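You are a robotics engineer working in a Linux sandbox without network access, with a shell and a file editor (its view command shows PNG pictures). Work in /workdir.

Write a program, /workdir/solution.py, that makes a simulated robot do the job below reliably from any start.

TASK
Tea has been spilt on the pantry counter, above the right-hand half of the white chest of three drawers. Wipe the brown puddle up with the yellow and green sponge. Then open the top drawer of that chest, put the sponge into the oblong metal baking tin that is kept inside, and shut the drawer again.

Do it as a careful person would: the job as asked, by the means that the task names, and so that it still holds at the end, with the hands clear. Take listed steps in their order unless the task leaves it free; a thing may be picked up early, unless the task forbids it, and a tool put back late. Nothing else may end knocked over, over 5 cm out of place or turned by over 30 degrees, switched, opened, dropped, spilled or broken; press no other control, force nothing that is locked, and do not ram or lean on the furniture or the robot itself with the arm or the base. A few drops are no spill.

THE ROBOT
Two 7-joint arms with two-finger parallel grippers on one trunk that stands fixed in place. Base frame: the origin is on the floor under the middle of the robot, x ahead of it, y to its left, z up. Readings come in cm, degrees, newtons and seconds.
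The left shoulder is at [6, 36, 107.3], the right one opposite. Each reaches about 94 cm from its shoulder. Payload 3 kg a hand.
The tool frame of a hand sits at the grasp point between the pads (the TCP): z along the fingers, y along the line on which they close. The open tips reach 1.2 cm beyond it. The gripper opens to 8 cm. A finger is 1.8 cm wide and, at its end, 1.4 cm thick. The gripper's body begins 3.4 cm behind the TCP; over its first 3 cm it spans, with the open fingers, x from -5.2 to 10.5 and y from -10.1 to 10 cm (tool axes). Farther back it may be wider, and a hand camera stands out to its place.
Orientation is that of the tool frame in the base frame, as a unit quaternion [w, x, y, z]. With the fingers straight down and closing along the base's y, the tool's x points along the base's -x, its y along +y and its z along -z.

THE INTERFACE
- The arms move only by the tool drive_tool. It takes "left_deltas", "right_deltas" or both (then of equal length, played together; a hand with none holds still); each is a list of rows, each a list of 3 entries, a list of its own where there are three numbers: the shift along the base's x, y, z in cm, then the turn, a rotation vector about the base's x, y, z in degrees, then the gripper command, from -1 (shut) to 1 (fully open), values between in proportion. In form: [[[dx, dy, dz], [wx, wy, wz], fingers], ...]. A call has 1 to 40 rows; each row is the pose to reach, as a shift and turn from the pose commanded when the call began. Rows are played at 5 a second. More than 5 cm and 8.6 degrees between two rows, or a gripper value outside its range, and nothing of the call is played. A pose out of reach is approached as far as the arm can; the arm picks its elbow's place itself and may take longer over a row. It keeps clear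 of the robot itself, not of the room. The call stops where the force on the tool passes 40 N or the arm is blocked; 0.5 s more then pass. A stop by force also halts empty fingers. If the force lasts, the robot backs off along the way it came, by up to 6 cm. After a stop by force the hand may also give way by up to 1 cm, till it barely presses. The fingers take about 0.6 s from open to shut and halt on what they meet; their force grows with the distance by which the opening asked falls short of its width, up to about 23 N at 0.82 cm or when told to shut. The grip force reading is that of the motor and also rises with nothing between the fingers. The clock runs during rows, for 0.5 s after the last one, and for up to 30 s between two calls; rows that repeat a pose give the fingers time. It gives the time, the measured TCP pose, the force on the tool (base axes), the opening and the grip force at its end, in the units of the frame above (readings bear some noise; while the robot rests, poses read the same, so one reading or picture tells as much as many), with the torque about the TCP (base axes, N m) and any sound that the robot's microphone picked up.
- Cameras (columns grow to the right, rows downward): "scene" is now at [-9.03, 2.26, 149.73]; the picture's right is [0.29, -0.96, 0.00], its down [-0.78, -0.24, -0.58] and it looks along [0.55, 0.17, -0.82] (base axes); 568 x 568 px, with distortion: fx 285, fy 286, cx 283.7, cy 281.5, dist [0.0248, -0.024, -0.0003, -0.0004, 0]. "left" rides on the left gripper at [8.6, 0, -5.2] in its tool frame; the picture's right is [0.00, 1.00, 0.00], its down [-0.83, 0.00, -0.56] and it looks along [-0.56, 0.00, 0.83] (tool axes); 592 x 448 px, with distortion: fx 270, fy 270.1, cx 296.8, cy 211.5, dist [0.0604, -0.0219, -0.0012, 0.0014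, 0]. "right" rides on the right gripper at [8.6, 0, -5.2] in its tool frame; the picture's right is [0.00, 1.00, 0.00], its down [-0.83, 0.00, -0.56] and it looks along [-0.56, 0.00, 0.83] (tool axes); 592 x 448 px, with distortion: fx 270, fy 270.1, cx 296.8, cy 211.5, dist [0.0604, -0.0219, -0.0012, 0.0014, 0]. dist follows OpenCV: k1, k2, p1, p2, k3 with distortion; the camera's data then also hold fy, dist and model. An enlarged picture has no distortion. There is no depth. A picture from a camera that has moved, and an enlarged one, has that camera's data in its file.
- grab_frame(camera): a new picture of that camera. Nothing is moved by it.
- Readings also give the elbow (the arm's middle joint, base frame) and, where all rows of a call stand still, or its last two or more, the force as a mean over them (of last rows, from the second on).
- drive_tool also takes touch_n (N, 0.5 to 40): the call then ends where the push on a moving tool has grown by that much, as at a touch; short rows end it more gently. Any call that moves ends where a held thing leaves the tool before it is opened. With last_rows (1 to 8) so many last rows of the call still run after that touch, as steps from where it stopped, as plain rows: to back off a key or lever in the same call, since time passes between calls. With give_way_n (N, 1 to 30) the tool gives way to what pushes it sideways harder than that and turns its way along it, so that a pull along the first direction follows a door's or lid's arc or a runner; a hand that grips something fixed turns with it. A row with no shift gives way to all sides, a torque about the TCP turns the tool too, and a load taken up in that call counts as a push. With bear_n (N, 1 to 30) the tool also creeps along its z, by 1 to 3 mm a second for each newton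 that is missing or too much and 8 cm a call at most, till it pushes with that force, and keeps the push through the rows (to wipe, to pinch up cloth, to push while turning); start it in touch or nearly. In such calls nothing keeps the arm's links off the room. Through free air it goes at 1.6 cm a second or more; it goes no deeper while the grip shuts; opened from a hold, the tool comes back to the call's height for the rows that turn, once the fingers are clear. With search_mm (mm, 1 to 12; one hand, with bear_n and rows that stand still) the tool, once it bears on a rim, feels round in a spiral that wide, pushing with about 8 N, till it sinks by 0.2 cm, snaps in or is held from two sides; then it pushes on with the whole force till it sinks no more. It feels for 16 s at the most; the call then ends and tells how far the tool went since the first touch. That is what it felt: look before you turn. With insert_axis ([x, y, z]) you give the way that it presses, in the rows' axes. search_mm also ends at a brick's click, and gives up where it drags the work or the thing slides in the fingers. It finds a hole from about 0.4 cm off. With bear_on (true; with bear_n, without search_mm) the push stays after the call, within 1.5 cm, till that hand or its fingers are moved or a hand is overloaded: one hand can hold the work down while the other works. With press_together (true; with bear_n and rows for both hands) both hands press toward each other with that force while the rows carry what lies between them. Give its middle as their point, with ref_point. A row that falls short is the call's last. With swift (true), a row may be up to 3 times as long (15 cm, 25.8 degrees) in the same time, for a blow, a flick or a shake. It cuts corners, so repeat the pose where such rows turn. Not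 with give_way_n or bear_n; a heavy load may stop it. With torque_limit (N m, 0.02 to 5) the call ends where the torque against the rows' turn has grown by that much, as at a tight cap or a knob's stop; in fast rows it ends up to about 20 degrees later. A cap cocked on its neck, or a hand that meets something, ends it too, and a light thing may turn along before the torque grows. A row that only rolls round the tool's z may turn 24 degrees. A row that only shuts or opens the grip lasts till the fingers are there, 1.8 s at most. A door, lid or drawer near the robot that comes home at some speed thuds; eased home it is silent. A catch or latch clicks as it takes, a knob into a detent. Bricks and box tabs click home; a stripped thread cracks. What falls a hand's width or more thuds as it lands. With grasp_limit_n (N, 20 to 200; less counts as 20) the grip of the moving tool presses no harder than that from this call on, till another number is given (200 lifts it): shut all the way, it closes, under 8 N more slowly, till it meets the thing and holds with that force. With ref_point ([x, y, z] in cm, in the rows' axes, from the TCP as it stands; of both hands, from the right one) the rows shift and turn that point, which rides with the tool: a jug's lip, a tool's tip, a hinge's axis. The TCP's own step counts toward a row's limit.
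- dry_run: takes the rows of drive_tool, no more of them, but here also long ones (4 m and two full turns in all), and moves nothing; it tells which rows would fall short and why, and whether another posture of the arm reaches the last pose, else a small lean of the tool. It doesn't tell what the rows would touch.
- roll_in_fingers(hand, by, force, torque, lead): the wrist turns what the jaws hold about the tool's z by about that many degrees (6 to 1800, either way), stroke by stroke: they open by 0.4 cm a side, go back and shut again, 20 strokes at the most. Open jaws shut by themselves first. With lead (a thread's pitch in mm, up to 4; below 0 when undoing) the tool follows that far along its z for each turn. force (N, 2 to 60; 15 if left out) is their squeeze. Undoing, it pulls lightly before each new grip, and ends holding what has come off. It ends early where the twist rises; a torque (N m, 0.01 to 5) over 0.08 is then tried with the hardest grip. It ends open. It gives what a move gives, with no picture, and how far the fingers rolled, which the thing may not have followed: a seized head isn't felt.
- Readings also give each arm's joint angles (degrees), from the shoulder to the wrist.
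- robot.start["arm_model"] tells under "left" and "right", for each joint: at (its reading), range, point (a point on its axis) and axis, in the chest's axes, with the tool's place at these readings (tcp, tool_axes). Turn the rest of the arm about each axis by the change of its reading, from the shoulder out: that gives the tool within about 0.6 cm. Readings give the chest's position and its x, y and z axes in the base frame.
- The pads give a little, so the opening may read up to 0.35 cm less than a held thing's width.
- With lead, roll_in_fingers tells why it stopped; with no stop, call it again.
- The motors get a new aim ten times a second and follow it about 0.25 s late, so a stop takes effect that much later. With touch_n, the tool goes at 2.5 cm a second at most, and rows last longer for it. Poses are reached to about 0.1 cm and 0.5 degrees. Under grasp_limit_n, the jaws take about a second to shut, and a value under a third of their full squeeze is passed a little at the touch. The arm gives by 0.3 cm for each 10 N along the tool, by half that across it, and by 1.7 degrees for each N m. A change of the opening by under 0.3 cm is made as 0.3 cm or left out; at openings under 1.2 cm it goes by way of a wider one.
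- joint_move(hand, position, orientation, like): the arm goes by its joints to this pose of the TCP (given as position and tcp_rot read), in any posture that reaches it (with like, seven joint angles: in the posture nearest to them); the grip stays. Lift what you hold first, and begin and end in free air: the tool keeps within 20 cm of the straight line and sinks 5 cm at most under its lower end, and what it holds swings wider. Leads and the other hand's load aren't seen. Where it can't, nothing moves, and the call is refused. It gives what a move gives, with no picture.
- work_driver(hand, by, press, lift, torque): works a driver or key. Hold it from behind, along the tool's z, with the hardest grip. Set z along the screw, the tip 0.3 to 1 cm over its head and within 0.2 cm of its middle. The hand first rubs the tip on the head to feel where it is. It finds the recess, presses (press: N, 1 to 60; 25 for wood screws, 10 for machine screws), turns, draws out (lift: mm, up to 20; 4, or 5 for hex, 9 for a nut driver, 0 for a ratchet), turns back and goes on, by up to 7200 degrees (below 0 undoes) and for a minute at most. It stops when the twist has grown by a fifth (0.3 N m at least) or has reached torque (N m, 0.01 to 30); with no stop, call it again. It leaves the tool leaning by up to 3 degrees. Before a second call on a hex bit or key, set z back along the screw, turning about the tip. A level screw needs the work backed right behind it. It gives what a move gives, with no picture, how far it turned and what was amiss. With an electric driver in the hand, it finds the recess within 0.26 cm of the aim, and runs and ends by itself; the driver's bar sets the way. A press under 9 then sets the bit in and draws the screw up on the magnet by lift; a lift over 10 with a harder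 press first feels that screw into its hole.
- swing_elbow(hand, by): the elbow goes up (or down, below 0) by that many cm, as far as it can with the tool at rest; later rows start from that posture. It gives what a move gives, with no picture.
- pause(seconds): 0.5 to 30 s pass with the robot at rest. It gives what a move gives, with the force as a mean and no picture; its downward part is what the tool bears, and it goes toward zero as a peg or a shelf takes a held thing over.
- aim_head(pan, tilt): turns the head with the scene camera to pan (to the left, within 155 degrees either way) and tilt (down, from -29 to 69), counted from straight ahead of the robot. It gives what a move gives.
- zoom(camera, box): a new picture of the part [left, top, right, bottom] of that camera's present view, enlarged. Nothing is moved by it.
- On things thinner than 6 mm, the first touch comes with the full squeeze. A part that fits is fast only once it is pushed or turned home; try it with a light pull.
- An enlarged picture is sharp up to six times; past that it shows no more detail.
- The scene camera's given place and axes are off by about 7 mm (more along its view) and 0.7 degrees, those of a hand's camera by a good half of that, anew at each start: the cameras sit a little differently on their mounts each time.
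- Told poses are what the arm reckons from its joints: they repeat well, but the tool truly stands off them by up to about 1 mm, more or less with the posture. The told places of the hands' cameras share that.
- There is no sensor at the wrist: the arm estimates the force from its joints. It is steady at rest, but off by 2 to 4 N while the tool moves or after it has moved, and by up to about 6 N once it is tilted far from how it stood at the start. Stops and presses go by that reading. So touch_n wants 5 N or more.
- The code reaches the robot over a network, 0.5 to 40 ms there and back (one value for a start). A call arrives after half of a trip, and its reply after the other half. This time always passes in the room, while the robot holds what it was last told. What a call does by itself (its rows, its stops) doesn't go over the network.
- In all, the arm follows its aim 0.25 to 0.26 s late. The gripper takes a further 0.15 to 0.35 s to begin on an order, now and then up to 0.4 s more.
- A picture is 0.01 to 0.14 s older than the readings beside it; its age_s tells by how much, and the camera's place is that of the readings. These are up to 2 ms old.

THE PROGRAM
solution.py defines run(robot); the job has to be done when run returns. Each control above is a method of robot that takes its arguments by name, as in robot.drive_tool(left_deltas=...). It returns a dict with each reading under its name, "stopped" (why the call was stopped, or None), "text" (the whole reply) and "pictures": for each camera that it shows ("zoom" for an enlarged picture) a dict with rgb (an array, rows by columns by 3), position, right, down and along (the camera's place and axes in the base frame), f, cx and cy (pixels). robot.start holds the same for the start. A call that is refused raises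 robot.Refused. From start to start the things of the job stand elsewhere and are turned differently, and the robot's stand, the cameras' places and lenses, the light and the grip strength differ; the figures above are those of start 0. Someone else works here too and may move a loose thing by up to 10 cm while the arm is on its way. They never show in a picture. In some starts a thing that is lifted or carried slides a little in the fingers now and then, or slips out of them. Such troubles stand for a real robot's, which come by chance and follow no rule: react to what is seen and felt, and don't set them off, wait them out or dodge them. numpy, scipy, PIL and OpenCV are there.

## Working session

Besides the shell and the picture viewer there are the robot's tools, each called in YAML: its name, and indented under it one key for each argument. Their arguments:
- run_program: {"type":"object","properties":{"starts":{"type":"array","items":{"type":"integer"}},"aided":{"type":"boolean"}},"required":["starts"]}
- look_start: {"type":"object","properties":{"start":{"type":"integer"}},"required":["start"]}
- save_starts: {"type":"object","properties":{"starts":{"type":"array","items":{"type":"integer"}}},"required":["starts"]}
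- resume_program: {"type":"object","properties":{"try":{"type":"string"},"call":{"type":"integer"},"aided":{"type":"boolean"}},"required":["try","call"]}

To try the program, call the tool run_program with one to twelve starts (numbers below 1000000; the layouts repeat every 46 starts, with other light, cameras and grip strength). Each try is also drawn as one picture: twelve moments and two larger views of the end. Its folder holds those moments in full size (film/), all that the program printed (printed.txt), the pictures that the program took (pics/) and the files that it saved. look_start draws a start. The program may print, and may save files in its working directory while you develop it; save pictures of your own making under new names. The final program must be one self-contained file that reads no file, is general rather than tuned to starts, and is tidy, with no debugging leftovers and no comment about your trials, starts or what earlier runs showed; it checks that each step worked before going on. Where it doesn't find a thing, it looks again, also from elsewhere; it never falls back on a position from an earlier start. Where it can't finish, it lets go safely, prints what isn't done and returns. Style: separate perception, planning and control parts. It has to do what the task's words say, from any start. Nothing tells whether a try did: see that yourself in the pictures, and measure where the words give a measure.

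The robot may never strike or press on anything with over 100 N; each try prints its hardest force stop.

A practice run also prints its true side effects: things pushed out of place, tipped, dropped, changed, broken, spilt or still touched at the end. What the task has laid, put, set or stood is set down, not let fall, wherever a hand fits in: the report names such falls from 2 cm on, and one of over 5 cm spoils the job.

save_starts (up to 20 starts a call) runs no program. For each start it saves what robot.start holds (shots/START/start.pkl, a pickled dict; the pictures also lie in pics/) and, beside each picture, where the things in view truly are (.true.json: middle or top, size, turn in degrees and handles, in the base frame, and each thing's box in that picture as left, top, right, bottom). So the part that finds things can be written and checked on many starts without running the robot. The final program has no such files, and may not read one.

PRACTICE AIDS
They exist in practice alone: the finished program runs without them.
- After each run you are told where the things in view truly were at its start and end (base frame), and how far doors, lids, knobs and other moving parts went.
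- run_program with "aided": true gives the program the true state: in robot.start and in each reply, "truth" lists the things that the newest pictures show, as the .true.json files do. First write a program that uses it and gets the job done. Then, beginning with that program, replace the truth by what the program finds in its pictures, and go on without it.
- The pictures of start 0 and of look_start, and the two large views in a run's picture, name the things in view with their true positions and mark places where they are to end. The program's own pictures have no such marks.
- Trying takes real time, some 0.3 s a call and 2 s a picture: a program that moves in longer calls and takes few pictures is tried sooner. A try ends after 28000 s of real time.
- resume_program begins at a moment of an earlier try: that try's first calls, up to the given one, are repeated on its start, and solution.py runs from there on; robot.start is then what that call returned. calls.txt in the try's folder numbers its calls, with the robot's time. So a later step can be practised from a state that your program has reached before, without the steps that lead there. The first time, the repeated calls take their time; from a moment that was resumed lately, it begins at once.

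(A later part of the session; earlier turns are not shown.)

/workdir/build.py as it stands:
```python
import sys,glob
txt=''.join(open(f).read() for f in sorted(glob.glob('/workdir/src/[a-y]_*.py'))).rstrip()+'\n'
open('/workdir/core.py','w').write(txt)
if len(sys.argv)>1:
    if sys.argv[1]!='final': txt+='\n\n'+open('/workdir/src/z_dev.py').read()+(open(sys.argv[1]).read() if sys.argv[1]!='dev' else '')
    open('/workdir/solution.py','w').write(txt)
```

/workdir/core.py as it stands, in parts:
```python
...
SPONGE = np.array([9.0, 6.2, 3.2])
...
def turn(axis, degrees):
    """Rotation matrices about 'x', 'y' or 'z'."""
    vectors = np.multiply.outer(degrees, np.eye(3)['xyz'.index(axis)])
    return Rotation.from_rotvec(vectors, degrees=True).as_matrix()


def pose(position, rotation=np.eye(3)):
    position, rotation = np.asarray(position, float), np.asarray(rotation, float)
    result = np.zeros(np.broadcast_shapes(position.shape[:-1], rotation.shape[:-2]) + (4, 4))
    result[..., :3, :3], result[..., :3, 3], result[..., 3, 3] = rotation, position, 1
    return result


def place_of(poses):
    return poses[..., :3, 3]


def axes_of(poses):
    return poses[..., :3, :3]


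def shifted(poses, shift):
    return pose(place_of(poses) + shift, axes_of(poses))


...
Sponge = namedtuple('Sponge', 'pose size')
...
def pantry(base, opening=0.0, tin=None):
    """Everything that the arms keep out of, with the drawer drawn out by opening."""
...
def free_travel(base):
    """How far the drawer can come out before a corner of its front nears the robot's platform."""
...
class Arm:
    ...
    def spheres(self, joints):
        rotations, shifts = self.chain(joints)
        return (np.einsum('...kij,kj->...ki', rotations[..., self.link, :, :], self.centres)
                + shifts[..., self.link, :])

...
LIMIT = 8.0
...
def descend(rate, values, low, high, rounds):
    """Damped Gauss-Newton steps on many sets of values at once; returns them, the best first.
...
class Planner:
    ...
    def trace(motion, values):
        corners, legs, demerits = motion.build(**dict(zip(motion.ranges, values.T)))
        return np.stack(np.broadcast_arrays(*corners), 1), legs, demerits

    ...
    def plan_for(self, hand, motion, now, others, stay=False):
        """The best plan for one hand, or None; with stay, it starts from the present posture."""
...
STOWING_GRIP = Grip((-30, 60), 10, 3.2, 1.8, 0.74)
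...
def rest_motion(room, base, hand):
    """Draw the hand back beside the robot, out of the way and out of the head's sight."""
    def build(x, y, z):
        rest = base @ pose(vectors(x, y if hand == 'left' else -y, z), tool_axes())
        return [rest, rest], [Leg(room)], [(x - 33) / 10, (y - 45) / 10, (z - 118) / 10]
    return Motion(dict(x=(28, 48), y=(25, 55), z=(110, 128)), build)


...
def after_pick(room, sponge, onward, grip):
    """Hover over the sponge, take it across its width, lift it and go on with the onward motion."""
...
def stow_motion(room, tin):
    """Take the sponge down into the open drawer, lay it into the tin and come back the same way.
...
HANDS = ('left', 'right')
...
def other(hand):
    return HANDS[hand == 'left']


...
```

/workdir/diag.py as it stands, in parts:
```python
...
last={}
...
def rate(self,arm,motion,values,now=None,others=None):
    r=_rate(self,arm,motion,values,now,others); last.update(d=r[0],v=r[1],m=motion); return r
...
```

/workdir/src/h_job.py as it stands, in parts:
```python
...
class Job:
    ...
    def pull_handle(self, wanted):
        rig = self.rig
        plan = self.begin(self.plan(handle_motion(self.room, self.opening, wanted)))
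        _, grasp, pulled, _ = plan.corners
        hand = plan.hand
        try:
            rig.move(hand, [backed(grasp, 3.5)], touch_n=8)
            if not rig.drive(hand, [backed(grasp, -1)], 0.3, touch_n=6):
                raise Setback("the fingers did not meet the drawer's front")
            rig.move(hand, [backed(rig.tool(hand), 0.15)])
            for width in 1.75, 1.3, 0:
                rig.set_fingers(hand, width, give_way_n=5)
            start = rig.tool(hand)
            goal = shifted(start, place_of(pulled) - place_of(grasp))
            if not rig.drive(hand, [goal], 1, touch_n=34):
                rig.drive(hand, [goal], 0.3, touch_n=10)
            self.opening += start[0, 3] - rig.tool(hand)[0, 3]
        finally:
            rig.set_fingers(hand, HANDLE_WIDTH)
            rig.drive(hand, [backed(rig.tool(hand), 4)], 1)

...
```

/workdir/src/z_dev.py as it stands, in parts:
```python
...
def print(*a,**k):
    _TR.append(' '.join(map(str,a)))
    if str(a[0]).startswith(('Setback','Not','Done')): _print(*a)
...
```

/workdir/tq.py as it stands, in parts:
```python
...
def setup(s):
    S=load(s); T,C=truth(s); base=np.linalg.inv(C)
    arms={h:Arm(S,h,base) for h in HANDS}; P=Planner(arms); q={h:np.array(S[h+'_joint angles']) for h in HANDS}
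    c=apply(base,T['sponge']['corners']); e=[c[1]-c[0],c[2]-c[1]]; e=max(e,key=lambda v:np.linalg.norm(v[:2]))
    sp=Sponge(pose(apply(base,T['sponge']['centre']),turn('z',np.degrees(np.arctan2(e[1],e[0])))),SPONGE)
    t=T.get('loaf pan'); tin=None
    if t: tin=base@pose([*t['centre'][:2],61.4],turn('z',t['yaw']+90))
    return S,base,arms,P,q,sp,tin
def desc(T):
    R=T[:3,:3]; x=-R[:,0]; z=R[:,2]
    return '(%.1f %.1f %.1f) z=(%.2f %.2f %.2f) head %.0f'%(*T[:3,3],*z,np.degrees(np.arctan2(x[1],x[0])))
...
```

```bash
cd /workdir && export OMP_NUM_THREADS=1 && sed -i 's/backed(rig.tool(hand), 0.15)/backed(rig.tool(hand), 0.5)/' src/h_job.py && python3 build.py dev; sed -n '/opening 22.6/,$p' runs/032_start611/trace.txt | cut -c1-420
```

```text
  opening 22.600000000000023
  view 9 #57 left views
  tin (6.60 -24.50 61.40 yaw 4.8)
  in tin False
plan left views 0.0 in 0s (-5.4 -14.1 104.8|0.21 -0.00 -0.98|-0) (-5.4 -14.1 104.8|0.21 -0.00 -0.98|-0)
  #58 follow left [[49, 15, -21, 105, -8, 58, 78]]
  #59 129s l (-5.5 -14.1 104.7|0.21 0.00 -0.98|0) w8.0/0.0 F[1, 1, 1] q[50, 15, -22, 105, -7, 58, 78]  
  view 10 #60 left views
  sponge ('(7.75 -6.60 89.10 yaw 180.0)', array([9. , 6.2, 3.2]))
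plan left take_sponge None
plan right take_sponge None
plan left take_sponge None
plan right take_sponge None
plan left take_sponge None
plan right take_sponge None
plan left take_sponge 140.3 in 13s (5.2 -6.6 97.2|0.26 0.03 -0.97|-0) (5.2 -6.6 90.2|0.63 0.03 -0.77|-0) (5.2 -6.6 93.7|0.63 0.03 -0.77|-0) (-4.3 -17.4 95.2|0.36 -0.33 -0.87|7) (-4.3 -17.4 74.3|0.36 -0.33 -0.87|7) (0.3 -24.4 74.3|0.36 -0.33 -0.87|7) (0.3 -24.4 69.3|0.36 -0.33 -0.87|7) (0.4 -23.4 71.9|0.36 -0.33 -0.87|7) (0.3 -24.4 74.3|0.36 -0.33 -0.87|7)
plan right take_sponge None
  #61 follow left [[39, 15, -22, 117, -12, 44, 72]]
  #62 162s l (5.2 -6.6 97.2|0.25 0.03 -0.97|-0) w8.0/0.0 F[2, 1, 1] q[39, 15, -22, 117, -12, 44, 71]  
  view 11 #63 left grasp
  sponge ('(7.97 -6.45 89.10 yaw 0.0)', array([9. , 6.2, 3.2]))
  #64 166s l (5.5 -6.5 90.1|0.63 0.03 -0.77|-0) w8.0/0.0 F[0, 2, 2] q[54, 25, -35, 122, -47, 31, 108] {'touch_n': 7} 
  view 12 #65 left grasp
  match 0.95
  #66 167s l (5.5 -6.5 90.2|0.63 0.03 -0.77|-0) w4.8/4.6 F[0, 2, 3] q[54, 25, -35, 122, -47, 32, 108]  
  #67 169s l (5.2 -6.6 93.7|0.64 0.03 -0.77|-0) w4.7/4.1 F[1, 3, 0] q[55, 20, -35, 122, -47, 35, 106]  
  #68 171s l (-4.3 -17.3 95.2|0.36 -0.33 -0.87|7) w4.7/4.1 F[2, 1, 2] q[47, 22, -21, 118, -24, 18, 99]  
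  view 13 #69 left stow
  tin (7.40 -24.50 61.40 yaw 4.0)
  #70 180s l (-4.3 -17.4 74.3|0.36 -0.33 -0.87|7) w4.7/4.5 F[0, 2, 3] q[52, 52, -26, 111, -12, -3, 99] {'touch_n': 9} 
  #71 184s l (0.4 -24.4 74.2|0.36 -0.33 -0.87|7) w4.7/4.2 F[0, 2, 2] q[42, 59, -19, 92, -8, 7, 91] {'touch_n': 9} 
  #72 188s l (0.4 -24.4 69.5|0.36 -0.33 -0.87|7) w4.7/4.2 F[0, 0, 2] q[42, 66, -20, 86, -7, 6, 92] {'touch_n': 6} stopped in row 13 (left hand): the force on the tool changed by as muc
  #73 190s l (0.3 -24.4 69.5|0.36 -0.32 -0.87|7) w5.5/2.8 F[0, 0, 2] q[42, 66, -20, 86, -7, 6, 92]  
  #74 191s l (0.3 -24.4 69.5|0.36 -0.32 -0.87|7) w5.8/1.7 F[0, 0, 2] q[42, 66, -20, 86, -7, 6, 92]  
  #75 193s l (0.3 -24.4 69.6|0.36 -0.32 -0.87|7) w6.2/1.3 F[0, 0, 2] q[42, 66, -20, 86, -7, 6, 92]  
  #76 195s l (0.3 -24.4 69.6|0.36 -0.32 -0.87|7) w6.6/0.1 F[0, 0, 2] q[42, 66, -20, 86, -7, 6, 92]  
  #77 196s l (0.3 -24.4 69.6|0.36 -0.32 -0.87|7) w7.0/0.0 F[0, 0, 2] q[42, 66, -20, 86, -7, 6, 92]  
  #78 197s l (0.3 -24.4 69.6|0.36 -0.32 -0.87|7) w7.0/0.2 F[0, 0, 2] q[42, 66, -20, 86, -7, 6, 92]  
  #79 199s l (0.3 -24.4 69.6|0.36 -0.32 -0.87|7) w7.0/0.0 F[0, 0, 2] q[42, 66, -20, 86, -7, 6, 92]  
  #80 200s l (0.3 -24.1 70.3|0.36 -0.32 -0.87|7) w7.0/0.0 F[0, 1, 1] q[42, 65, -20, 88, -7, 6, 92]  
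  #81 201s l (0.3 -24.1 70.3|0.36 -0.32 -0.87|7) w7.0/0.0 F[1, 1, 1] q[42, 65, -20, 88, -7, 6, 92]  
  #82 202s l (0.4 -23.8 71.1|0.36 -0.32 -0.87|7) w7.0/0.0 F[1, 0, 2] q[42, 63, -20, 90, -7, 5, 92]  
  #83 204s l (0.4 -23.8 71.1|0.37 -0.33 -0.87|7) w8.0/0.1 F[0, 1, 2] q[43, 63, -20, 90, -7, 5, 92]  
  #84 205s l (0.4 -23.4 71.9|0.36 -0.33 -0.87|7) w8.0/0.1 F[1, 1, 0] q[42, 61, -20, 92, -7, 5, 91]  
  #85 206s l (0.4 -23.4 71.9|0.36 -0.33 -0.87|7) w8.0/0.0 F[1, 1, 0] q[42, 61, -20, 92, -7, 5, 91]  
  #86 211s l (-4.3 -17.3 95.2|0.36 -0.33 -0.87|7) w8.0/0.1 F[1, 1, 2] q[58, 24, -32, 119, -12, 16, 90]  
plan left views 0.2 in 0s (-15.2 -19.9 95.7|-0.13 -0.00 -0.99|1) (-15.2 -19.9 95.7|-0.13 -0.00 -0.99|1)
  #88 follow left [[46, 28, -13, 97, 16, 58, 72]]
  #89 215s l (-15.3 -19.9 95.7|-0.13 -0.00 -0.99|1) w8.0/0.1 F[1, 1, 0] q[45, 28, -12, 97, 15, 58, 72]  
  view 14 #90 left views
  tin (5.80 -24.30 61.40 yaw 4.0)
  in tin True
plan left shut_drawer 0.9 in 1s (-23.9 -17.4 80.0|0.59 -0.02 -0.80|-2) (-23.9 -17.4 76.0|0.59 -0.02 -0.80|-2) (-21.4 -17.4 76.0|0.59 -0.02 -0.80|-2) (-10.8 -17.4 76.0|0.69 -0.03 -0.72|-2) (1.2 -17.4 76.0|0.69 -0.03 -0.72|-2) (-4.8 -17.4 79.0|0.69 -0.03 -0.72|-2)
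  #92 follow left [[78, 47, -30, 100, 19, 51, 85], [97, 57, -50, 105, 7, 40, 97]]
  #93 222s l (-23.9 -17.3 80.0|0.60 -0.02 -0.80|-2) w0.0/25.4 F[0, 3, 2] q[96, 57, -49, 105, 6, 40, 98]  
  #94 225s l (-23.8 -17.4 76.0|0.60 -0.02 -0.80|-2) w0.0/25.2 F[1, 2, 3] q[94, 61, -46, 103, 7, 37, 100] {'touch_n': 8} 
  #95 235s l (-0.7 -17.3 75.8|0.69 -0.03 -0.73|-2) w0.0/25.8 F[-8, 6, -2] q[75, 68, -49, 102, 4, 23, 90] {'touch_n': 34} 
  #96 238s l (1.2 -17.3 75.8|0.69 -0.02 -0.73|-2) w0.0/26.0 F[-20, 11, -7] q[73, 68, -49, 100, 4, 23, 89] {'touch_n': np.float64(24.135138097229472)} 
  #97 239s l (-3.9 -17.4 79.2|0.70 -0.03 -0.72|-2) w0.0/26.0 F[2, 2, 2] q[81, 64, -52, 105, 3, 27, 90]  
plan left views 0.1 in 0s (-5.5 -14.0 104.7|0.21 0.00 -0.98|0) (-5.5 -14.0 104.7|0.21 0.00 -0.98|0)
  #99 follow left [[81, 23, -57, 105, 9, 58, 67]]
  #100 243s l (-5.5 -14.0 104.8|0.21 0.00 -0.98|0) w8.0/0.0 F[0, 1, 0] q[80, 23, -56, 105, 8, 58, 67]  
  view 15 #101 left views
  opening 0.20000000000000195
  #104 follow left [[-4, -51, -10, 145, -7, 86, -9]]
Done.
```

```bash
cd /workdir && export OMP_NUM_THREADS=1 && cat > sb2.py <<'E'
from diag import *
import multiprocessing as mp
def one(a):
    s,dn,dl,dy=a
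    S,base,arms,P,q,sp,tin=setup(s); W=free_travel(base); room=pantry(base); out=''
    for h in HANDS: q[h]=P.plan_for(h,rest_motion(room,base,h),q[h],arms[other[h]].spheres(q[other[h]])).joints
    tin=pose(place_of(tin)+[-W+dn,dl,0],turn('z',dy)@axes_of(tin)); r=pantry(base,W,tin)
    m=after_pick(r,Sponge(pose([8,-6.5,89.1]),SPONGE),stow_motion(r,tin),STOWING_GRIP)
    for h in HANDS:
        o=arms[other[h]].spheres(q[other[h]]); t=time.time(); p=P.plan_for(h,m,q[h],o)
        v=dict(zip(m.ranges,last['v'][0])); c,legs,_=P.trace(m,last['v']); sp=c[0,6]@legs[1].hold.pose[0]
        out+='%-18s %-5s %s %5.0f lean %3.0f along %4.1f q%d skew %3.0f nose %3.0f bank %3.0f fall %.1f %s\n'%(a,h,'ok ' if p else 'NO ',(last['d']**2).sum(),v['lean'],v['along'],round(v['quarter']),v['skew'],np.degrees(np.arcsin(abs(sp[2,0]))),v['bank'],sp[2,3]-63.4,desc(c[0,6]))
    return out
if __name__=='__main__':
    with mp.Pool(2) as p: print(''.join(p.map(one,[(int(s),*d) for s in sys.argv[1:] for d in ((0,0,0),(-3.1,1.6,0),(-2.8,2,-8))],1)))
E
python3 sb2.py 13 4 19 29 20 6
```

```text
(13, 0, 0, 0)      left  NO    586 lean  21 along -3.2 q0 skew  -1 nose  12 bank  -5 fall 3.1 (-1.2 -23.2 67.8) z=(0.17 -0.07 -0.98) head 5
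(13, 0, 0, 0)      right NO    137 lean  -8 along  3.2 q0 skew  12 nose  51 bank -22 fall 4.3 (2.6 -23.6 70.5) z=(0.71 -0.18 -0.69) head 12
(13, -3.1, 1.6, 0) left  ok     56 lean  18 along -3.2 q0 skew -10 nose  14 bank  -9 fall 2.9 (-3.0 -23.2 67.9) z=(0.07 -0.15 -0.99) head -4
(13, -3.1, 1.6, 0) right ok     71 lean  21 along -2.8 q0 skew -12 nose  16 bank  -8 fall 3.1 (-2.8 -23.3 67.9) z=(0.07 -0.13 -0.99) head -5
(13, -2.8, 2, -8)  left  ok     71 lean   0 along  1.5 q0 skew  -4 nose  15 bank  -1 fall 3.1 (0.3 -22.2 67.4) z=(0.25 -0.05 -0.97) head -8
(13, -2.8, 2, -8)  right ok     48 lean  47 along -2.3 q0 skew  -2 nose  26 bank  -1 fall 2.9 (-2.1 -22.0 67.7) z=(0.36 -0.05 -0.93) head -5
(4, 0, 0, 0)       left  ok     59 lean  22 along -3.2 q0 skew  10 nose  11 bank -12 fall 3.0 (-0.8 -21.6 67.9) z=(0.18 -0.20 -0.96) head 3
(4, 0, 0, 0)       right ok    141 lean  18 along -3.2 q0 skew   5 nose  13 bank   1 fall 3.0 (-1.4 -21.1 67.8) z=(0.09 0.01 -1.00) head -7
(4, -3.1, 1.6, 0)  left  ok     42 lean  26 along -2.8 q0 skew   7 nose  16 bank   3 fall 2.8 (-1.1 -20.2 67.5) z=(0.18 0.03 -0.98) head -7
(4, -3.1, 1.6, 0)  right ok     20 lean  21 along -3.2 q0 skew   2 nose  17 bank  -0 fall 2.1 (-3.8 -19.5 67.2) z=(0.08 -0.02 -1.00) head -10
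(4, -2.8, 2, -8)   left  ok     40 lean   4 along  2.6 q0 skew  -4 nose  34 bank   6 fall 2.5 (0.1 -19.2 68.3) z=(0.61 -0.15 -0.78) head -24
(4, -2.8, 2, -8)   right ok     45 lean  19 along -2.9 q0 skew  13 nose  12 bank -13 fall 3.0 (-2.6 -19.0 67.8) z=(0.09 -0.23 -0.97) head -3
(19, 0, 0, 0)      left  ok     57 lean -28 along  3.2 q2 skew  -5 nose  61 bank -27 fall 3.7 (-3.5 -25.0 70.4) z=(0.42 -0.45 -0.79) head -21
(19, 0, 0, 0)      right NO     92 lean  45 along -3.0 q2 skew  -0 nose  41 bank -29 fall 4.4 (-3.8 -24.6 70.4) z=(0.13 -0.35 -0.93) head 19
(19, -3.1, 1.6, 0) left  ok     32 lean -13 along  3.2 q3 skew   1 nose   0 bank -12 fall 2.4 (-6.6 -21.4 66.9) z=(0.21 -0.23 -0.95) head 87
(19, -3.1, 1.6, 0) right ok     62 lean  14 along -3.1 q2 skew  11 nose  23 bank -20 fall 3.6 (-6.2 -24.6 69.1) z=(-0.07 -0.36 -0.93) head 15
(19, -2.8, 2, -8)  left  ok     54 lean  15 along -3.2 q2 skew   5 nose  13 bank -13 fall 3.3 (-10.2 -22.8 68.4) z=(0.01 -0.23 -0.97) head -1
(19, -2.8, 2, -8)  right ok     35 lean  16 along -2.5 q2 skew  10 nose  24 bank -10 fall 2.8 (-8.2 -23.2 68.1) z=(-0.12 -0.17 -0.98) head 3
(29, 0, 0, 0)      left  ok     38 lean -20 along  3.2 q0 skew   0 nose  46 bank  -8 fall 3.0 (-1.7 -22.9 69.4) z=(0.42 -0.17 -0.89) head -9
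(29, 0, 0, 0)      right ok     32 lean  32 along -3.2 q0 skew  -0 nose  29 bank -17 fall 2.7 (-4.3 -23.8 68.6) z=(0.05 -0.26 -0.97) head 3
(29, -3.1, 1.6, 0) left  ok     32 lean -27 along  2.5 q2 skew   6 nose  16 bank   3 fall 2.5 (-7.9 -22.2 67.5) z=(0.19 -0.05 -0.98) head -179
(29, -3.1, 1.6, 0) right ok     17 lean  27 along -3.2 q0 skew  -4 nose  26 bank  -6 fall 2.1 (-7.4 -22.3 67.7) z=(0.01 -0.10 -1.00) head -8
(29, -2.8, 2, -8)  left  ok     11 lean  29 along -3.2 q0 skew   7 nose  24 bank  -1 fall 1.7 (-6.1 -21.5 67.2) z=(0.09 -0.02 -1.00) head -6
(29, -2.8, 2, -8)  right ok     20 lean  39 along -2.1 q0 skew  -2 nose  32 bank  -1 fall 2.4 (-6.0 -21.6 67.3) z=(0.13 -0.04 -0.99) head -15
(20, 0, 0, 0)      left  NO     91 lean -16 along  3.2 q0 skew  -3 nose  32 bank -34 fall 4.5 (-1.4 -25.0 70.0) z=(0.27 -0.50 -0.82) head 0
(20, 0, 0, 0)      right NO     99 lean  15 along -3.2 q0 skew   7 nose  21 bank -30 fall 4.7 (-5.8 -26.2 69.9) z=(0.12 -0.48 -0.87) head 28
(20, -3.1, 1.6, 0) left  ok     49 lean  35 along -0.5 q3 skew   1 nose   7 bank   4 fall 1.9 (-7.6 -24.6 66.2) z=(0.17 -0.44 -0.88) head -79
(20, -3.1, 1.6, 0) right ok     26 lean  19 along -2.9 q3 skew   1 nose   7 bank   6 fall 1.2 (-7.8 -22.1 65.8) z=(0.15 -0.17 -0.97) head -78
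(20, -2.8, 2, -8)  left  ok     55 lean  27 along -0.5 q3 skew   0 nose   6 bank   9 fall 2.2 (-7.2 -23.6 66.4) z=(0.18 -0.35 -0.92) head -89
(20, -2.8, 2, -8)  right ok     28 lean  13 along -2.7 q3 skew   0 nose   5 bank  12 fall 1.9 (-7.4 -21.4 66.5) z=(0.21 -0.12 -0.97) head -87
(6, 0, 0, 0)       left  ok     50 lean -16 along  2.8 q0 skew  -8 nose  37 bank -18 fall 3.3 (-2.6 -23.3 68.8) z=(0.31 -0.32 -0.90) head -10
(6, 0, 0, 0)       right ok     36 lean  26 along -3.2 q0 skew   6 nose  31 bank -14 fall 2.7 (-5.3 -23.6 68.3) z=(-0.04 -0.23 -0.97) head 17
(6, -3.1, 1.6, 0)  left  ok     45 lean  18 along -0.3 q3 skew   1 nose   5 bank  12 fall 2.2 (-7.0 -21.8 66.4) z=(0.21 -0.21 -0.95) head -89
(6, -3.1, 1.6, 0)  right ok     31 lean  43 along -2.6 q0 skew  -1 nose  35 bank -11 fall 2.8 (-7.1 -22.3 68.1) z=(0.16 -0.13 -0.98) head 11
(6, -2.8, 2, -8)   left  ok     35 lean  11 along -0.1 q3 skew   1 nose   1 bank   8 fall 1.6 (-6.8 -21.1 65.8) z=(0.13 -0.18 -0.97) head -95
(6, -2.8, 2, -8)   right ok     14 lean  38 along -2.6 q0 skew  -8 nose  30 bank   0 fall 2.0 (-3.4 -21.4 67.4) z=(0.14 -0.03 -0.99) head -12
```

```bash
cd /workdir && export OMP_NUM_THREADS=1 && cat > sb3.py <<'E'
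from diag import *
import multiprocessing as mp, core
def plan_for(self, hand, motion, now, others, cfg):
    N,keep,r0,sched=cfg
    arm = self.arms[hand]
    rate_hand = partial(self.rate, arm, motion); rate_arm = partial(rate_hand, now=now, others=others)
    def best(rate, values, count):
        demerits, values = rate(values)
        return values[np.argsort((demerits.clip(-LIMIT, 2 * LIMIT) ** 2).sum(1))[:count]]
    low, high = np.transpose(list(motion.ranges.values())).astype(float)
    values = best(rate_hand, self.random.uniform(low, high, (N * len(low), len(low))), keep)
    values = descend(rate_hand, values, low, high, r0)
    hc=(rate_hand(values[:1])[0]**2).sum()
    seeds = 0.7 * self.random.uniform(arm.low, arm.high, (10 * len(values), 7)) + 0.3 * now
    seeds[::10] = now
    values = best(rate_arm, np.hstack([np.repeat(values, 10, 0), seeds]), sched[0][0])
    low, high = np.r_[low, arm.low], np.r_[high, arm.high]; hist=[]
    for count,r in sched:
        values = descend(rate_arm, values[:count], low, high, r); hist.append(round((rate_arm(values[:1])[0]**2).sum()))
    return hc,hist
CFG={'base':(60,32,4,((8,4),(3,4),(1,12))),'hand':(60,32,12,((8,4),(3,4),(1,12))),'wide':(150,64,8,((16,4),(5,6),(2,10)))}
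def one(a):
    s,h=a
    S,base,arms,P,q,sp,tin=setup(s); W=free_travel(base); room=pantry(base); out=''
    for k in HANDS: q[k]=P.plan_for(k,rest_motion(room,base,k),q[k],arms[other[k]].spheres(q[other[k]])).joints
    tin=shifted(tin,[-W,0,0]); r=pantry(base,W,tin)
    m=after_pick(r,Sponge(pose([8,-6.5,89.1]),SPONGE),stow_motion(r,tin),STOWING_GRIP); o=arms[other[h]].spheres(q[other[h]])
    for name,cfg in CFG.items():
        out+='%s %s'%(a,name); t=time.time()
        for k in range(2):
            hc,hist=plan_for(P,h,m,q[h],o,cfg); d=last['d']; v=dict(zip(m.ranges,last['v'][0])); c,legs,_=P.trace(m,last['v']); sp=c[0,6]@legs[1].hold.pose[0]
            out+=' | hand %.0f arm %s max %.1f q%d fall %.1f'%(hc,hist,np.abs(d).max(),round(v['quarter']),sp[2,3]-63.4)
        out+=' %.0fs\n'%((time.time()-t)/2)
    return out
if __name__=='__main__':
    with mp.Pool(2) as p: print(''.join(p.map(one,[(int(s),h) for s in sys.argv[1:] for h in HANDS],1)))
E
timeout 570 python3 sb3.py 13 20 19
```

```text
(13, 'left') base | hand 112 arm [586, 586, 586] max 14.6 q0 fall 3.1 | hand 103 arm [646, 646, 646] max 15.7 q0 fall 3.1 13s
(13, 'left') hand | hand 90 arm [172, 172, 172] max 7.4 q0 fall 4.1 | hand 74 arm [6706, 6706, 6706] max 80.0 q0 fall 3.8 21s
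(13, 'left') wide | hand 61 arm [235, 235, 235] max 10.1 q0 fall 4.0 | hand 107 arm [145, 145, 145] max 7.3 q0 fall 4.0 33s
(13, 'right') base | hand 158 arm [185, 185, 185] max 6.9 q0 fall 3.8 | hand 129 arm [137, 137, 87] max 7.1 q0 fall 3.9 14s
(13, 'right') hand | hand 153 arm [197, 164, 164] max 7.3 q0 fall 4.0 | hand 77 arm [88, 88, 88] max 6.8 q0 fall 3.8 21s
(13, 'right') wide | hand 59 arm [189, 189, 189] max 9.3 q0 fall 4.0 | hand 209 arm [158, 156, 156] max 7.3 q0 fall 4.0 33s
(20, 'left') base | hand 100 arm [91, 91, 91] max 8.6 q0 fall 4.5 | hand 70 arm [61, 60, 60] max 6.8 q0 fall 3.8 13s
(20, 'left') hand | hand 61 arm [116, 116, 116] max 8.7 q2 fall 4.6 | hand 59 arm [61, 61, 61] max 6.6 q0 fall 3.7 19s
(20, 'left') wide | hand 61 arm [60, 59, 59] max 6.8 q0 fall 3.8 | hand 59 arm [60, 60, 60] max 6.7 q0 fall 3.7 31s
(20, 'right') base | hand 85 arm [86, 86, 86] max 7.8 q0 fall 4.2 | hand 61 arm [99, 99, 99] max 8.8 q0 fall 4.7 11s
(20, 'right') hand | hand 60 arm [92, 92, 92] max 8.3 q0 fall 4.4 | hand 55 arm [64, 64, 64] max 6.9 q2 fall 3.8 20s
(20, 'right') wide | hand 57 arm [74, 74, 74] max 3.7 q3 fall 2.4 | hand 55 arm [62, 62, 62] max 4.2 q1 fall 2.6 30s
(19, 'left') base | hand 84 arm [60, 57, 57] max 6.6 q2 fall 3.7 | hand 58 arm [58, 57, 57] max 6.8 q2 fall 3.8 12s
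(19, 'left') hand | hand 56 arm [75, 75, 75] max 7.3 q2 fall 4.0 | hand 55 arm [57, 57, 57] max 6.6 q2 fall 3.7 19s
(19, 'left') wide | hand 56 arm [57, 57, 57] max 6.8 q2 fall 3.8 | hand 56 arm [57, 57, 57] max 6.6 q2 fall 3.7 29s
(19, 'right') base | hand 98 arm [97, 94, 94] max 8.6 q2 fall 4.6 | hand 59 arm [92, 92, 92] max 8.3 q2 fall 4.4 12s
(19, 'right') hand | hand 56 arm [79, 79, 79] max 7.7 q2 fall 4.2 | hand 54 arm [59, 59, 59] max 6.5 q0 fall 3.6 18s
(19, 'right') wide | hand 55 arm [60, 60, 59] max 6.5 q0 fall 3.6 | hand 56 arm [59, 59, 59] max 6.5 q0 fall 3.7 28s
```

```bash
cd /workdir && ls && wc -l src/*.py && cat build.py && cat src/a_head.py src/d_model.py
```

```text
__pycache__
build.py
cal.py
core.py
devlib.py
diag.py
fs.py
hH.py
kin.py
lv.py
mk5.py
mont.py
mp.py
nd.py
nd2.py
pics
pud.py
rect.py
runs
sb.py
sb2.py
sb3.py
shots
sl.py
solution.py
src
src_v1
src_v2
src_v3
src_v4
start0
sub.py
t1.py
t2.py
t3.py
t4.py
t5.py
t6.py
tab.py
ti.py
to.py
tp.py
tq.py
tt.py
v
wv.py
x1.py
x2.py
x3.py
x4.py
x5.py
x6.py
x7.py
  105 src/a_head.py
  133 src/b_see.py
  117 src/c_see.py
  242 src/d_model.py
  132 src/e_search.py
  207 src/f_motions.py
  121 src/g_control.py
  387 src/h_job.py
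   53 src/z_dev.py
 1497 total
import sys,glob
txt=''.join(open(f).read() for f in sorted(glob.glob('/workdir/src/[a-y]_*.py'))).rstrip()+'\n'
open('/workdir/core.py','w').write(txt)
if len(sys.argv)>1:
    if sys.argv[1]!='final': txt+='\n\n'+open('/workdir/src/z_dev.py').read()+(open(sys.argv[1]).read() if sys.argv[1]!='dev' else '')
    open('/workdir/solution.py','w').write(txt)
"""Wipe up the tea, put the sponge into the baking tin in the top drawer and shut the drawer.

Lengths are in cm, angles in degrees, poses are 4 x 4 matrices. Unless a name says otherwise they
are in the chest's frame, which is found in the pictures: its origin lies on the floor midway under
the top drawer's two handles, n runs into the chest, l to the left and z up.
"""
from collections import namedtuple
from functools import partial
from itertools import product

import cv2
import numpy as np
from scipy.spatial.transform import Rotation

# ------------------------------------------------------------------------------------------------
# Build of the furniture and sizes of the things
# ------------------------------------------------------------------------------------------------
COUNTER_Z, COUNTER_EDGE = 87.5, 2.65
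FRONT_FACE, FRONT_BACK, FRONT_TOP, FRONT_HALF = 2.7, 4.6, 79.0, 36.5
DRAWER_FLOOR, DRAWER_HALF, DRAWER_TRAVEL = 61.4, 33.5, 29.0
SLIT_N, SLIT_Z, SLIT_HALF = 4.9, 79.5, 35.2
HANDLE_L, HANDLE_Z = 20.3, 70.2
SPONGE = np.array([9.0, 6.2, 3.2])
TIN, TIN_WALL, TIN_FLOOR = np.array([22.0, 11.0, 6.0]), 0.3, 0.4


class Failure(Exception):
    """A step cannot be finished."""


# ------------------------------------------------------------------------------------------------
# Geometry
# ------------------------------------------------------------------------------------------------
def turn(axis, degrees):
    """Rotation matrices about 'x', 'y' or 'z'."""
    vectors = np.multiply.outer(degrees, np.eye(3)['xyz'.index(axis)])
    return Rotation.from_rotvec(vectors, degrees=True).as_matrix()


def pose(position, rotation=np.eye(3)):
    position, rotation = np.asarray(position, float), np.asarray(rotation, float)
    result = np.zeros(np.broadcast_shapes(position.shape[:-1], rotation.shape[:-2]) + (4, 4))
    result[..., :3, :3], result[..., :3, 3], result[..., 3, 3] = rotation, position, 1
    return result


def place_of(poses):
    return poses[..., :3, 3]


def axes_of(poses):
    return poses[..., :3, :3]


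def shifted(poses, shift):
    return pose(place_of(poses) + shift, axes_of(poses))


def apply(frame, points):
    return np.asarray(points, float) @ axes_of(frame).T + place_of(frame)


def grid(*axes):
    """All combinations of the axes' values, with the coordinates in the last dimension."""
    return np.stack(np.meshgrid(*axes, indexing='ij'), -1).astype(float)


def difference(start, end):
    """Shift and rotation vector that lead from one pose to another."""
    relative = axes_of(end) @ np.swapaxes(axes_of(start), -1, -2)
    spin = Rotation.from_matrix(relative.reshape(-1, 3, 3)).as_rotvec(degrees=True)
    return place_of(end) - place_of(start), spin.reshape(relative.shape[:-1])


def aligned(oblong, reference):
    """Of the two poses that an oblong thing can be said to have, the one nearer to the reference."""
    return oblong @ pose([0, 0, 0], turn('z', 180 * (oblong[:3, 0] @ reference[:3, 0] < 0)))


def has_moved(before, after):
    """Whether an oblong thing lies clearly elsewhere than before."""
    shift, spin = difference(before, aligned(after, before))
    return np.linalg.norm(shift) > 1.1 or np.linalg.norm(spin) > 7


def interpolate(corners, step, angle):
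    """Poses along straight legs through corners (..., k, 4, 4), and the indices of those at corners."""
    poses, ends = [corners[..., 0, :, :]], [0]
    for leg in range(corners.shape[-3] - 1):
        start = corners[..., leg, :, :]
        shift, spin = difference(start, corners[..., leg + 1, :, :])
        count = int(np.ceil(max(np.linalg.norm(shift, axis=-1).max() / step,
                                np.linalg.norm(spin, axis=-1).max() / angle, 1)))
        for part in np.arange(1, count + 1) / count:
            rotation = Rotation.from_rotvec(spin * part, degrees=True).as_matrix()
            poses.append(pose(place_of(start) + shift * part, rotation @ axes_of(start)))
        ends.append(len(poses) - 1)
    return np.stack(poses, -3), ends


def tool_axes(yaw=0.0, pitch=0.0, roll=0.0):
    """Fingers down; pitch points them along the heading yaw, roll to the left of it."""
    return turn('z', yaw) @ turn('y', -np.asarray(pitch)) @ turn('x', roll) @ np.diag([-1., 1, -1])


# ------------------------------------------------------------------------------------------------
# Planning: the robot's shape and the room to keep clear of
# ------------------------------------------------------------------------------------------------
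Boxes = namedtuple('Boxes', 'frame middle half')
Leg = namedtuple('Leg', 'room width hold touching', defaults=(8.0, None, False))
Hold = namedtuple('Hold', 'pose size')

PLATFORM_FRONT = 16.0
FINGER_PARTS = 6
WRIST_RADIUS = 4.8
BULGE = 0.7


def boxes(spans, frame=np.eye(4)):
    spans = np.array(spans, float)
    return Boxes(frame, spans.mean(2), np.abs(spans[..., 1] - spans[..., 0]) / 2)


def box_corners(middle, half):
    return middle + grid(*[(-1, 1)] * 3).reshape(8, 3) * half


def hand_boxes(width):
    """Fingers, palm, camera and, last, the axis of the wrist, in the tool's frame."""
    fingers = [[(-1, 1), (side * (width / 2 + inner), side * (width / 2 + outer)), depth]
               for inner, outer, depth in ((0, 1.4, (-0.4, 1.2)), (0, 2.1, (-1.2, -0.4)),
                                           (0, 2.6, (-4, -1.2)))
               for side in (1, -1)]
    return boxes(fingers + [[(-1.9, 1.9), (-10.2, 10.2), (-7, -3.6)],
                            [(-3, 3), (-10.2, 10.2), (-14.5, -7)],
                            [(-5.2, 0), (-2.2, 2.2), (-7.6, -3.9)],
                            [(0, 7), (-0.8, 0.8), (-10.5, -6.8)],
                            [(6.8, 10.6), (-1.7, 1.7), (-8.4, -4.2)],
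                            [(0, 0), (0, 0), (-25, -15)]])


def pantry(base, opening=0.0, tin=None):
    """Everything that the arms keep out of, with the drawer drawn out by opening."""
    face, back = FRONT_FACE - opening, FRONT_BACK - opening
    wide, inside = (-FRONT_HALF, FRONT_HALF), (-DRAWER_HALF, DRAWER_HALF)
    furniture = [[(COUNTER_EDGE, 60), (-100, 50), (84.6, COUNTER_Z)],
                 [(FRONT_BACK, 60), (-100, 50), (80, COUNTER_Z)],
                 [(-1, 60), (-100, 50), (0, 52)],
                 [(FRONT_FACE, 60), (-100, 50), (0, 59)],
                 [(FRONT_BACK, 60), (35, 50), (0, 85)],
                 [(FRONT_BACK, 60), (-100, -35), (0, 85)],
                 [(-200, 60), (-100, -39), (0, COUNTER_Z)]]
    drawer = [[(face, back), wide, (59, FRONT_TOP)],
              [(face, 45), inside, (59, DRAWER_FLOOR)],
              [(face, 45), (-4, DRAWER_HALF), (59, 68.7)],
              [(face, 45), (-11, -4), (59, 66.5)]]
    for side in 1, -1:
        drawer += [[(face, 45), (side * DRAWER_HALF, side * 35.2), (59, 78)],
                   [(-0.6 - opening, face), (side * 15.5, side * 25.1), (69.4, 71)]]
    walls = [[(45, 60), (-100, 50), (0, 250)],
             [(-4, 60), (47, 60), (0, 250)],
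             [(-200, -75), (47, 60), (0, 250)],
             [(-200, 45), (-100, -62), (87, 250)]]
    clutter = [[(9, 33.2), (3.8, 39), (87, 93.3)],
               [(15, 22), (-15.4, -12.7), (92.5, 108.5)],
               [(19.8, 37), (-19, -9.5), (87, 112)],
               [(21.5, 35), (-22.7, -5.7), (87, 110)],
               [(21.5, 26), (-6, -2.5), (87, 92.5)],
               [(15, 45), (-65, -33), (87, 116)],
               [(-100, 20), (-100, -49), (87, 130)]]
    trunk = [[(-20, PLATFORM_FRONT), (-50, 50), (69, 74)],
             [(-10, 10), (-10, 10), (0, 70)],
             [(-17, -5), (-6, 6), (70, 160)],
             [(-9, 14), (27, 45), (70, 100)],
             [(-9, 14), (-45, -27), (70, 100)]]
    room = [boxes(trunk, base), boxes(furniture + drawer + walls + clutter)]
    if tin is not None:
        long, short, tall = TIN[0] / 2, TIN[1] / 2, (0, TIN[2])
        room.append(boxes([span for side in (1, -1) for span in (
            [(side * (long - 0.6), side * long), (-short, short), tall],
            [(-long, long), (side * (short - TIN_WALL), side * short), tall])], tin))
    return room


def free_travel(base):
    """How far the drawer can come out before a corner of its front nears the robot's platform."""
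    openings = np.arange(0, DRAWER_TRAVEL + 0.05, 0.1)
    front = grid(FRONT_FACE - openings, np.linspace(-FRONT_HALF, FRONT_HALF, 40), [0])[:, :, 0]
    x, y, _ = np.moveaxis(apply(np.linalg.inv(base), front), -1, 0)
    blocked = ((x < PLATFORM_FRONT + 0.4) & (np.abs(y) < 51)).any(1)
    return openings[~np.maximum.accumulate(blocked)].max(initial=0)


def box_gaps(poses, parts, room, near=8.0):
    """Distance, up to near, of each part that rides on the poses from the room (separating axes)."""
    flat = poses.reshape(-1, 4, 4)
    gaps = np.full((len(flat), len(parts.middle)), near, np.float32)
    for frame, middle, half in room:
        local = (np.linalg.inv(frame) @ flat).astype(np.float32)
        axes = np.swapaxes(axes_of(local), 1, 2)
        centres = parts.middle.astype(np.float32) @ axes + place_of(local)[:, None]
        extents = parts.half.astype(np.float32) @ np.abs(axes)
        lowest, highest = (centres - extents).min((0, 1)), (centres + extents).max((0, 1))
        close = ((middle - half < highest + near) & (middle + half > lowest - near)).all(1)
        for box, size in zip(middle[close].astype(np.float32), half[close].astype(np.float32)):
            apart = np.abs(centres - box) - extents - size
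            gap = np.maximum(np.maximum(apart[..., 0], apart[..., 1]), apart[..., 2])
            i, j = np.nonzero(gap < gaps)
            own, offset, reach = axes[i], centres[i, j] - box, parts.half[j]
            gap = np.maximum(gap[i, j], (np.abs(np.einsum('nij,nj->ni', own, offset)) - reach
                                         - np.abs(own) @ size).max(1))
            for a, b, c in (0, 1, 2), (1, 2, 0), (2, 0, 1):
                across = np.abs(own[:, :, a])
                edge = (np.abs(offset[:, c, None] * own[:, :, b] - offset[:, b, None] * own[:, :, c])
                        - size[b] * np.abs(own[:, :, c]) - size[c] * np.abs(own[:, :, b])
                        - reach[:, [1, 2, 0]] * across[:, [2, 0, 1]]
                        - reach[:, [2, 0, 1]] * across[:, [1, 2, 0]])
                length = np.sqrt(np.maximum(1 - across ** 2, 0))
                gap = np.maximum(gap, np.where(length > 0.05, edge / (length + 1e-6), -99).max(1))
            gaps[i, j] = np.minimum(gaps[i, j], gap)
    return gaps.reshape(poses.shape[:-2] + (-1,))


def hand_gaps(poses, leg):
    """Clearance of each part of the hand and, last, of what it holds."""
    gaps = box_gaps(poses, hand_boxes(leg.width), leg.room)
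    gaps[..., -1] -= WRIST_RADIUS
    load = np.full(gaps.shape[:-1] + (1,), np.inf)
    if leg.hold is not None:
        held = shifted(poses @ np.reshape(leg.hold.pose, (-1, 1, 4, 4)), [0, 0, 1.5 if leg.touching else -BULGE])
        load = box_gaps(held, Boxes(None, np.zeros((1, 3)), leg.hold.size[None] / 2), leg.room)
    elif leg.touching:
        gaps[..., :FINGER_PARTS] = np.inf
    return np.concatenate([gaps, load.reshape(gaps.shape[:-1] + (1,))], -1)


def point_gaps(points, group):
    local = apply(np.linalg.inv(group.frame), points).astype(np.float32)
    gaps = np.full(points.shape[:-1], np.inf, np.float32)
    for middle, half in zip(group.middle.astype(np.float32), group.half.astype(np.float32)):
        outside = np.maximum(np.abs(local - middle) - half, 0)
        gaps = np.minimum(gaps, np.einsum('...i,...i', outside, outside))
    return np.sqrt(gaps)


class Arm:
    """Kinematics of one arm, and its shape as a set of spheres."""
    UPPER, LINKS = 4, 15

    def __init__(self, start, hand, base):
        model = start['arm_model'][hand]
        trunk = base @ pose(start['chest position'], np.transpose(start['chest axes']))
        self.hand = hand
        self.zero = np.array(model['at'])
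        self.low, self.high = np.transpose(model['range'])
        self.points = apply(trunk, model['point'])
        self.axes = np.array(model['axis']) @ axes_of(trunk).T
        self.axes /= np.linalg.norm(self.axes, axis=1, keepdims=True)
        self.tool = trunk @ pose(model['tcp'], np.transpose(model['tool_axes']))
        self.skew = np.cross(np.eye(3), self.axes[:, None])
        _, shoulder, upper, elbow, wrist = self.points[:5]
        mirror = 1 if hand == 'right' else -1
        along, aside = mirror * self.axes[4:6]
        spheres = [(0, shoulder + k * self.axes[1], 6.5) for k in (-6, 6)]
        spheres += [(2, shoulder + k * (upper - shoulder), 6.5) for k in (0.4, 0.7)]
        spheres += [(3, elbow + k * self.axes[3], 6.5) for k in (-5, 5)]
        spheres += [(4, wrist - back * along + out * aside, radius) for back, out, radius in (
            (31, 0, 6.5), (24, 0, 6.2), (18, 4.5, 5.5), (12, 7.5, 4.5), (6, 8, 4.5), (0, 7.5, 5.5))]
        spheres += [(5, wrist, 5.5)] + [(5, apply(self.tool, [0, 0, -h]), 5) for h in (25.3, 19.3)]
        spheres += [(6, apply(self.tool, centre), radius) for centre, radius in (
            ((0, -6.5, -9), 6.5), ((0, 6.5, -9), 6.5), ((8.6, 0, -6), 3), ((0, 0, -2), 5.5))]
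        self.link, self.centres, self.radii = (np.array(column) for column in zip(*spheres))

    def chain(self, joints):
        angles = np.radians(joints - self.zero)[..., None, None]
        turns = np.eye(3) + np.sin(angles) * self.skew + (1 - np.cos(angles)) * (self.skew @ self.skew)
        rotation, shift = np.eye(3), np.zeros(3)
        rotations, shifts = [], []
        for j, point in enumerate(self.points):
            shift = shift + rotation @ point
            rotation = rotation @ turns[..., j, :, :]
            shift = shift - rotation @ point
            rotations.append(rotation)
            shifts.append(shift)
        return np.stack(rotations, -3), np.stack(shifts, -2)

    def forward(self, joints):
        rotations, shifts = self.chain(joints)
        return pose(shifts[..., 6, :], rotations[..., 6, :, :]) @ self.tool

    def spheres(self, joints):
        rotations, shifts = self.chain(joints)
        return (np.einsum('...kij,kj->...ki', rotations[..., self.link, :, :], self.centres)
                + shifts[..., self.link, :])

    def inverse(self, targets, joints, rounds):
        """Postures near the given ones that reach the targets, and by how much each misses."""
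        joints, miss = joints.copy(), np.zeros(len(joints))
        todo = np.arange(len(joints))
        for _ in range(rounds):
            rotations, shifts = self.chain(joints[todo])
            now = pose(shifts[:, 6], rotations[:, 6]) @ self.tool
            shift, spin = difference(now, targets[todo])
            error = np.hstack([shift, 20 * np.radians(spin)])
            miss[todo] = np.abs(error).max(1)
            off = miss[todo] > 0.1
            todo = todo[off]
            if not len(todo):
                break
            axes = np.einsum('nkij,kj->nki', rotations[off], self.axes)
            points = np.einsum('nkij,kj->nki', rotations[off], self.points) + shifts[off]
            motion = np.concatenate([np.cross(axes, place_of(now[off])[:, None] - points), 20 * axes], 2)
            damped = np.swapaxes(motion, 1, 2) @ motion + 2 * np.eye(6)
            step = np.degrees(motion @ np.linalg.solve(damped, error[off, :, None]))[..., 0]
            step *= np.minimum(1, 25 / (np.abs(step).max(1, keepdims=True) + 1e-9))
            joints[todo] = np.clip(joints[todo] + step, self.low, self.high)
        return joints, miss

    def track(self, poses, seeds):
        """Postures along paths of poses, beginning near the seeds, and the worst miss of each path."""
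        steps = [self.inverse(poses[:, 0], seeds, 40)]
        for k in range(1, poses.shape[1]):
            steps.append(self.inverse(poses[:, k], steps[-1][0], 6))
        postures, misses = zip(*steps)
        return np.stack(postures, 1), np.max(misses, 0)

    def stretch(self, poses):
        """Least distance from shoulder to wrist that each pose takes."""
        x, y, z = np.moveaxis(np.einsum('...ji,...j->...i', axes_of(poses),
                                        self.points[1] - place_of(poses)), -1, 0)
        return np.hypot(np.hypot(x, y) - 8.8, z + 21)

    def gaps(self, joints, room, others):
        """Least clearance of the links from the room, the trunk, the other arm and each other."""
        centres = self.spheres(joints)
        trunk, *things = room
        links = slice(self.UPPER, self.LINKS)
        gaps = [point_gaps(centres[..., 2:self.LINKS, :], group) - self.radii[2:self.LINKS]
                for group in things]
        gaps.append(point_gaps(centres[..., links, :], trunk) - self.radii[links])
        for own, far, radii in ((slice(10, None), centres[..., None, :self.UPPER, :], self.radii[:self.UPPER]),
                                (slice(self.UPPER, None), others, self.radii)):
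            apart = np.linalg.norm(centres[..., own, None, :] - far, axis=-1) - radii
            gaps.append(apart.min(-1) - self.radii[own])
        return np.concatenate(gaps, -1).min(-1)
```

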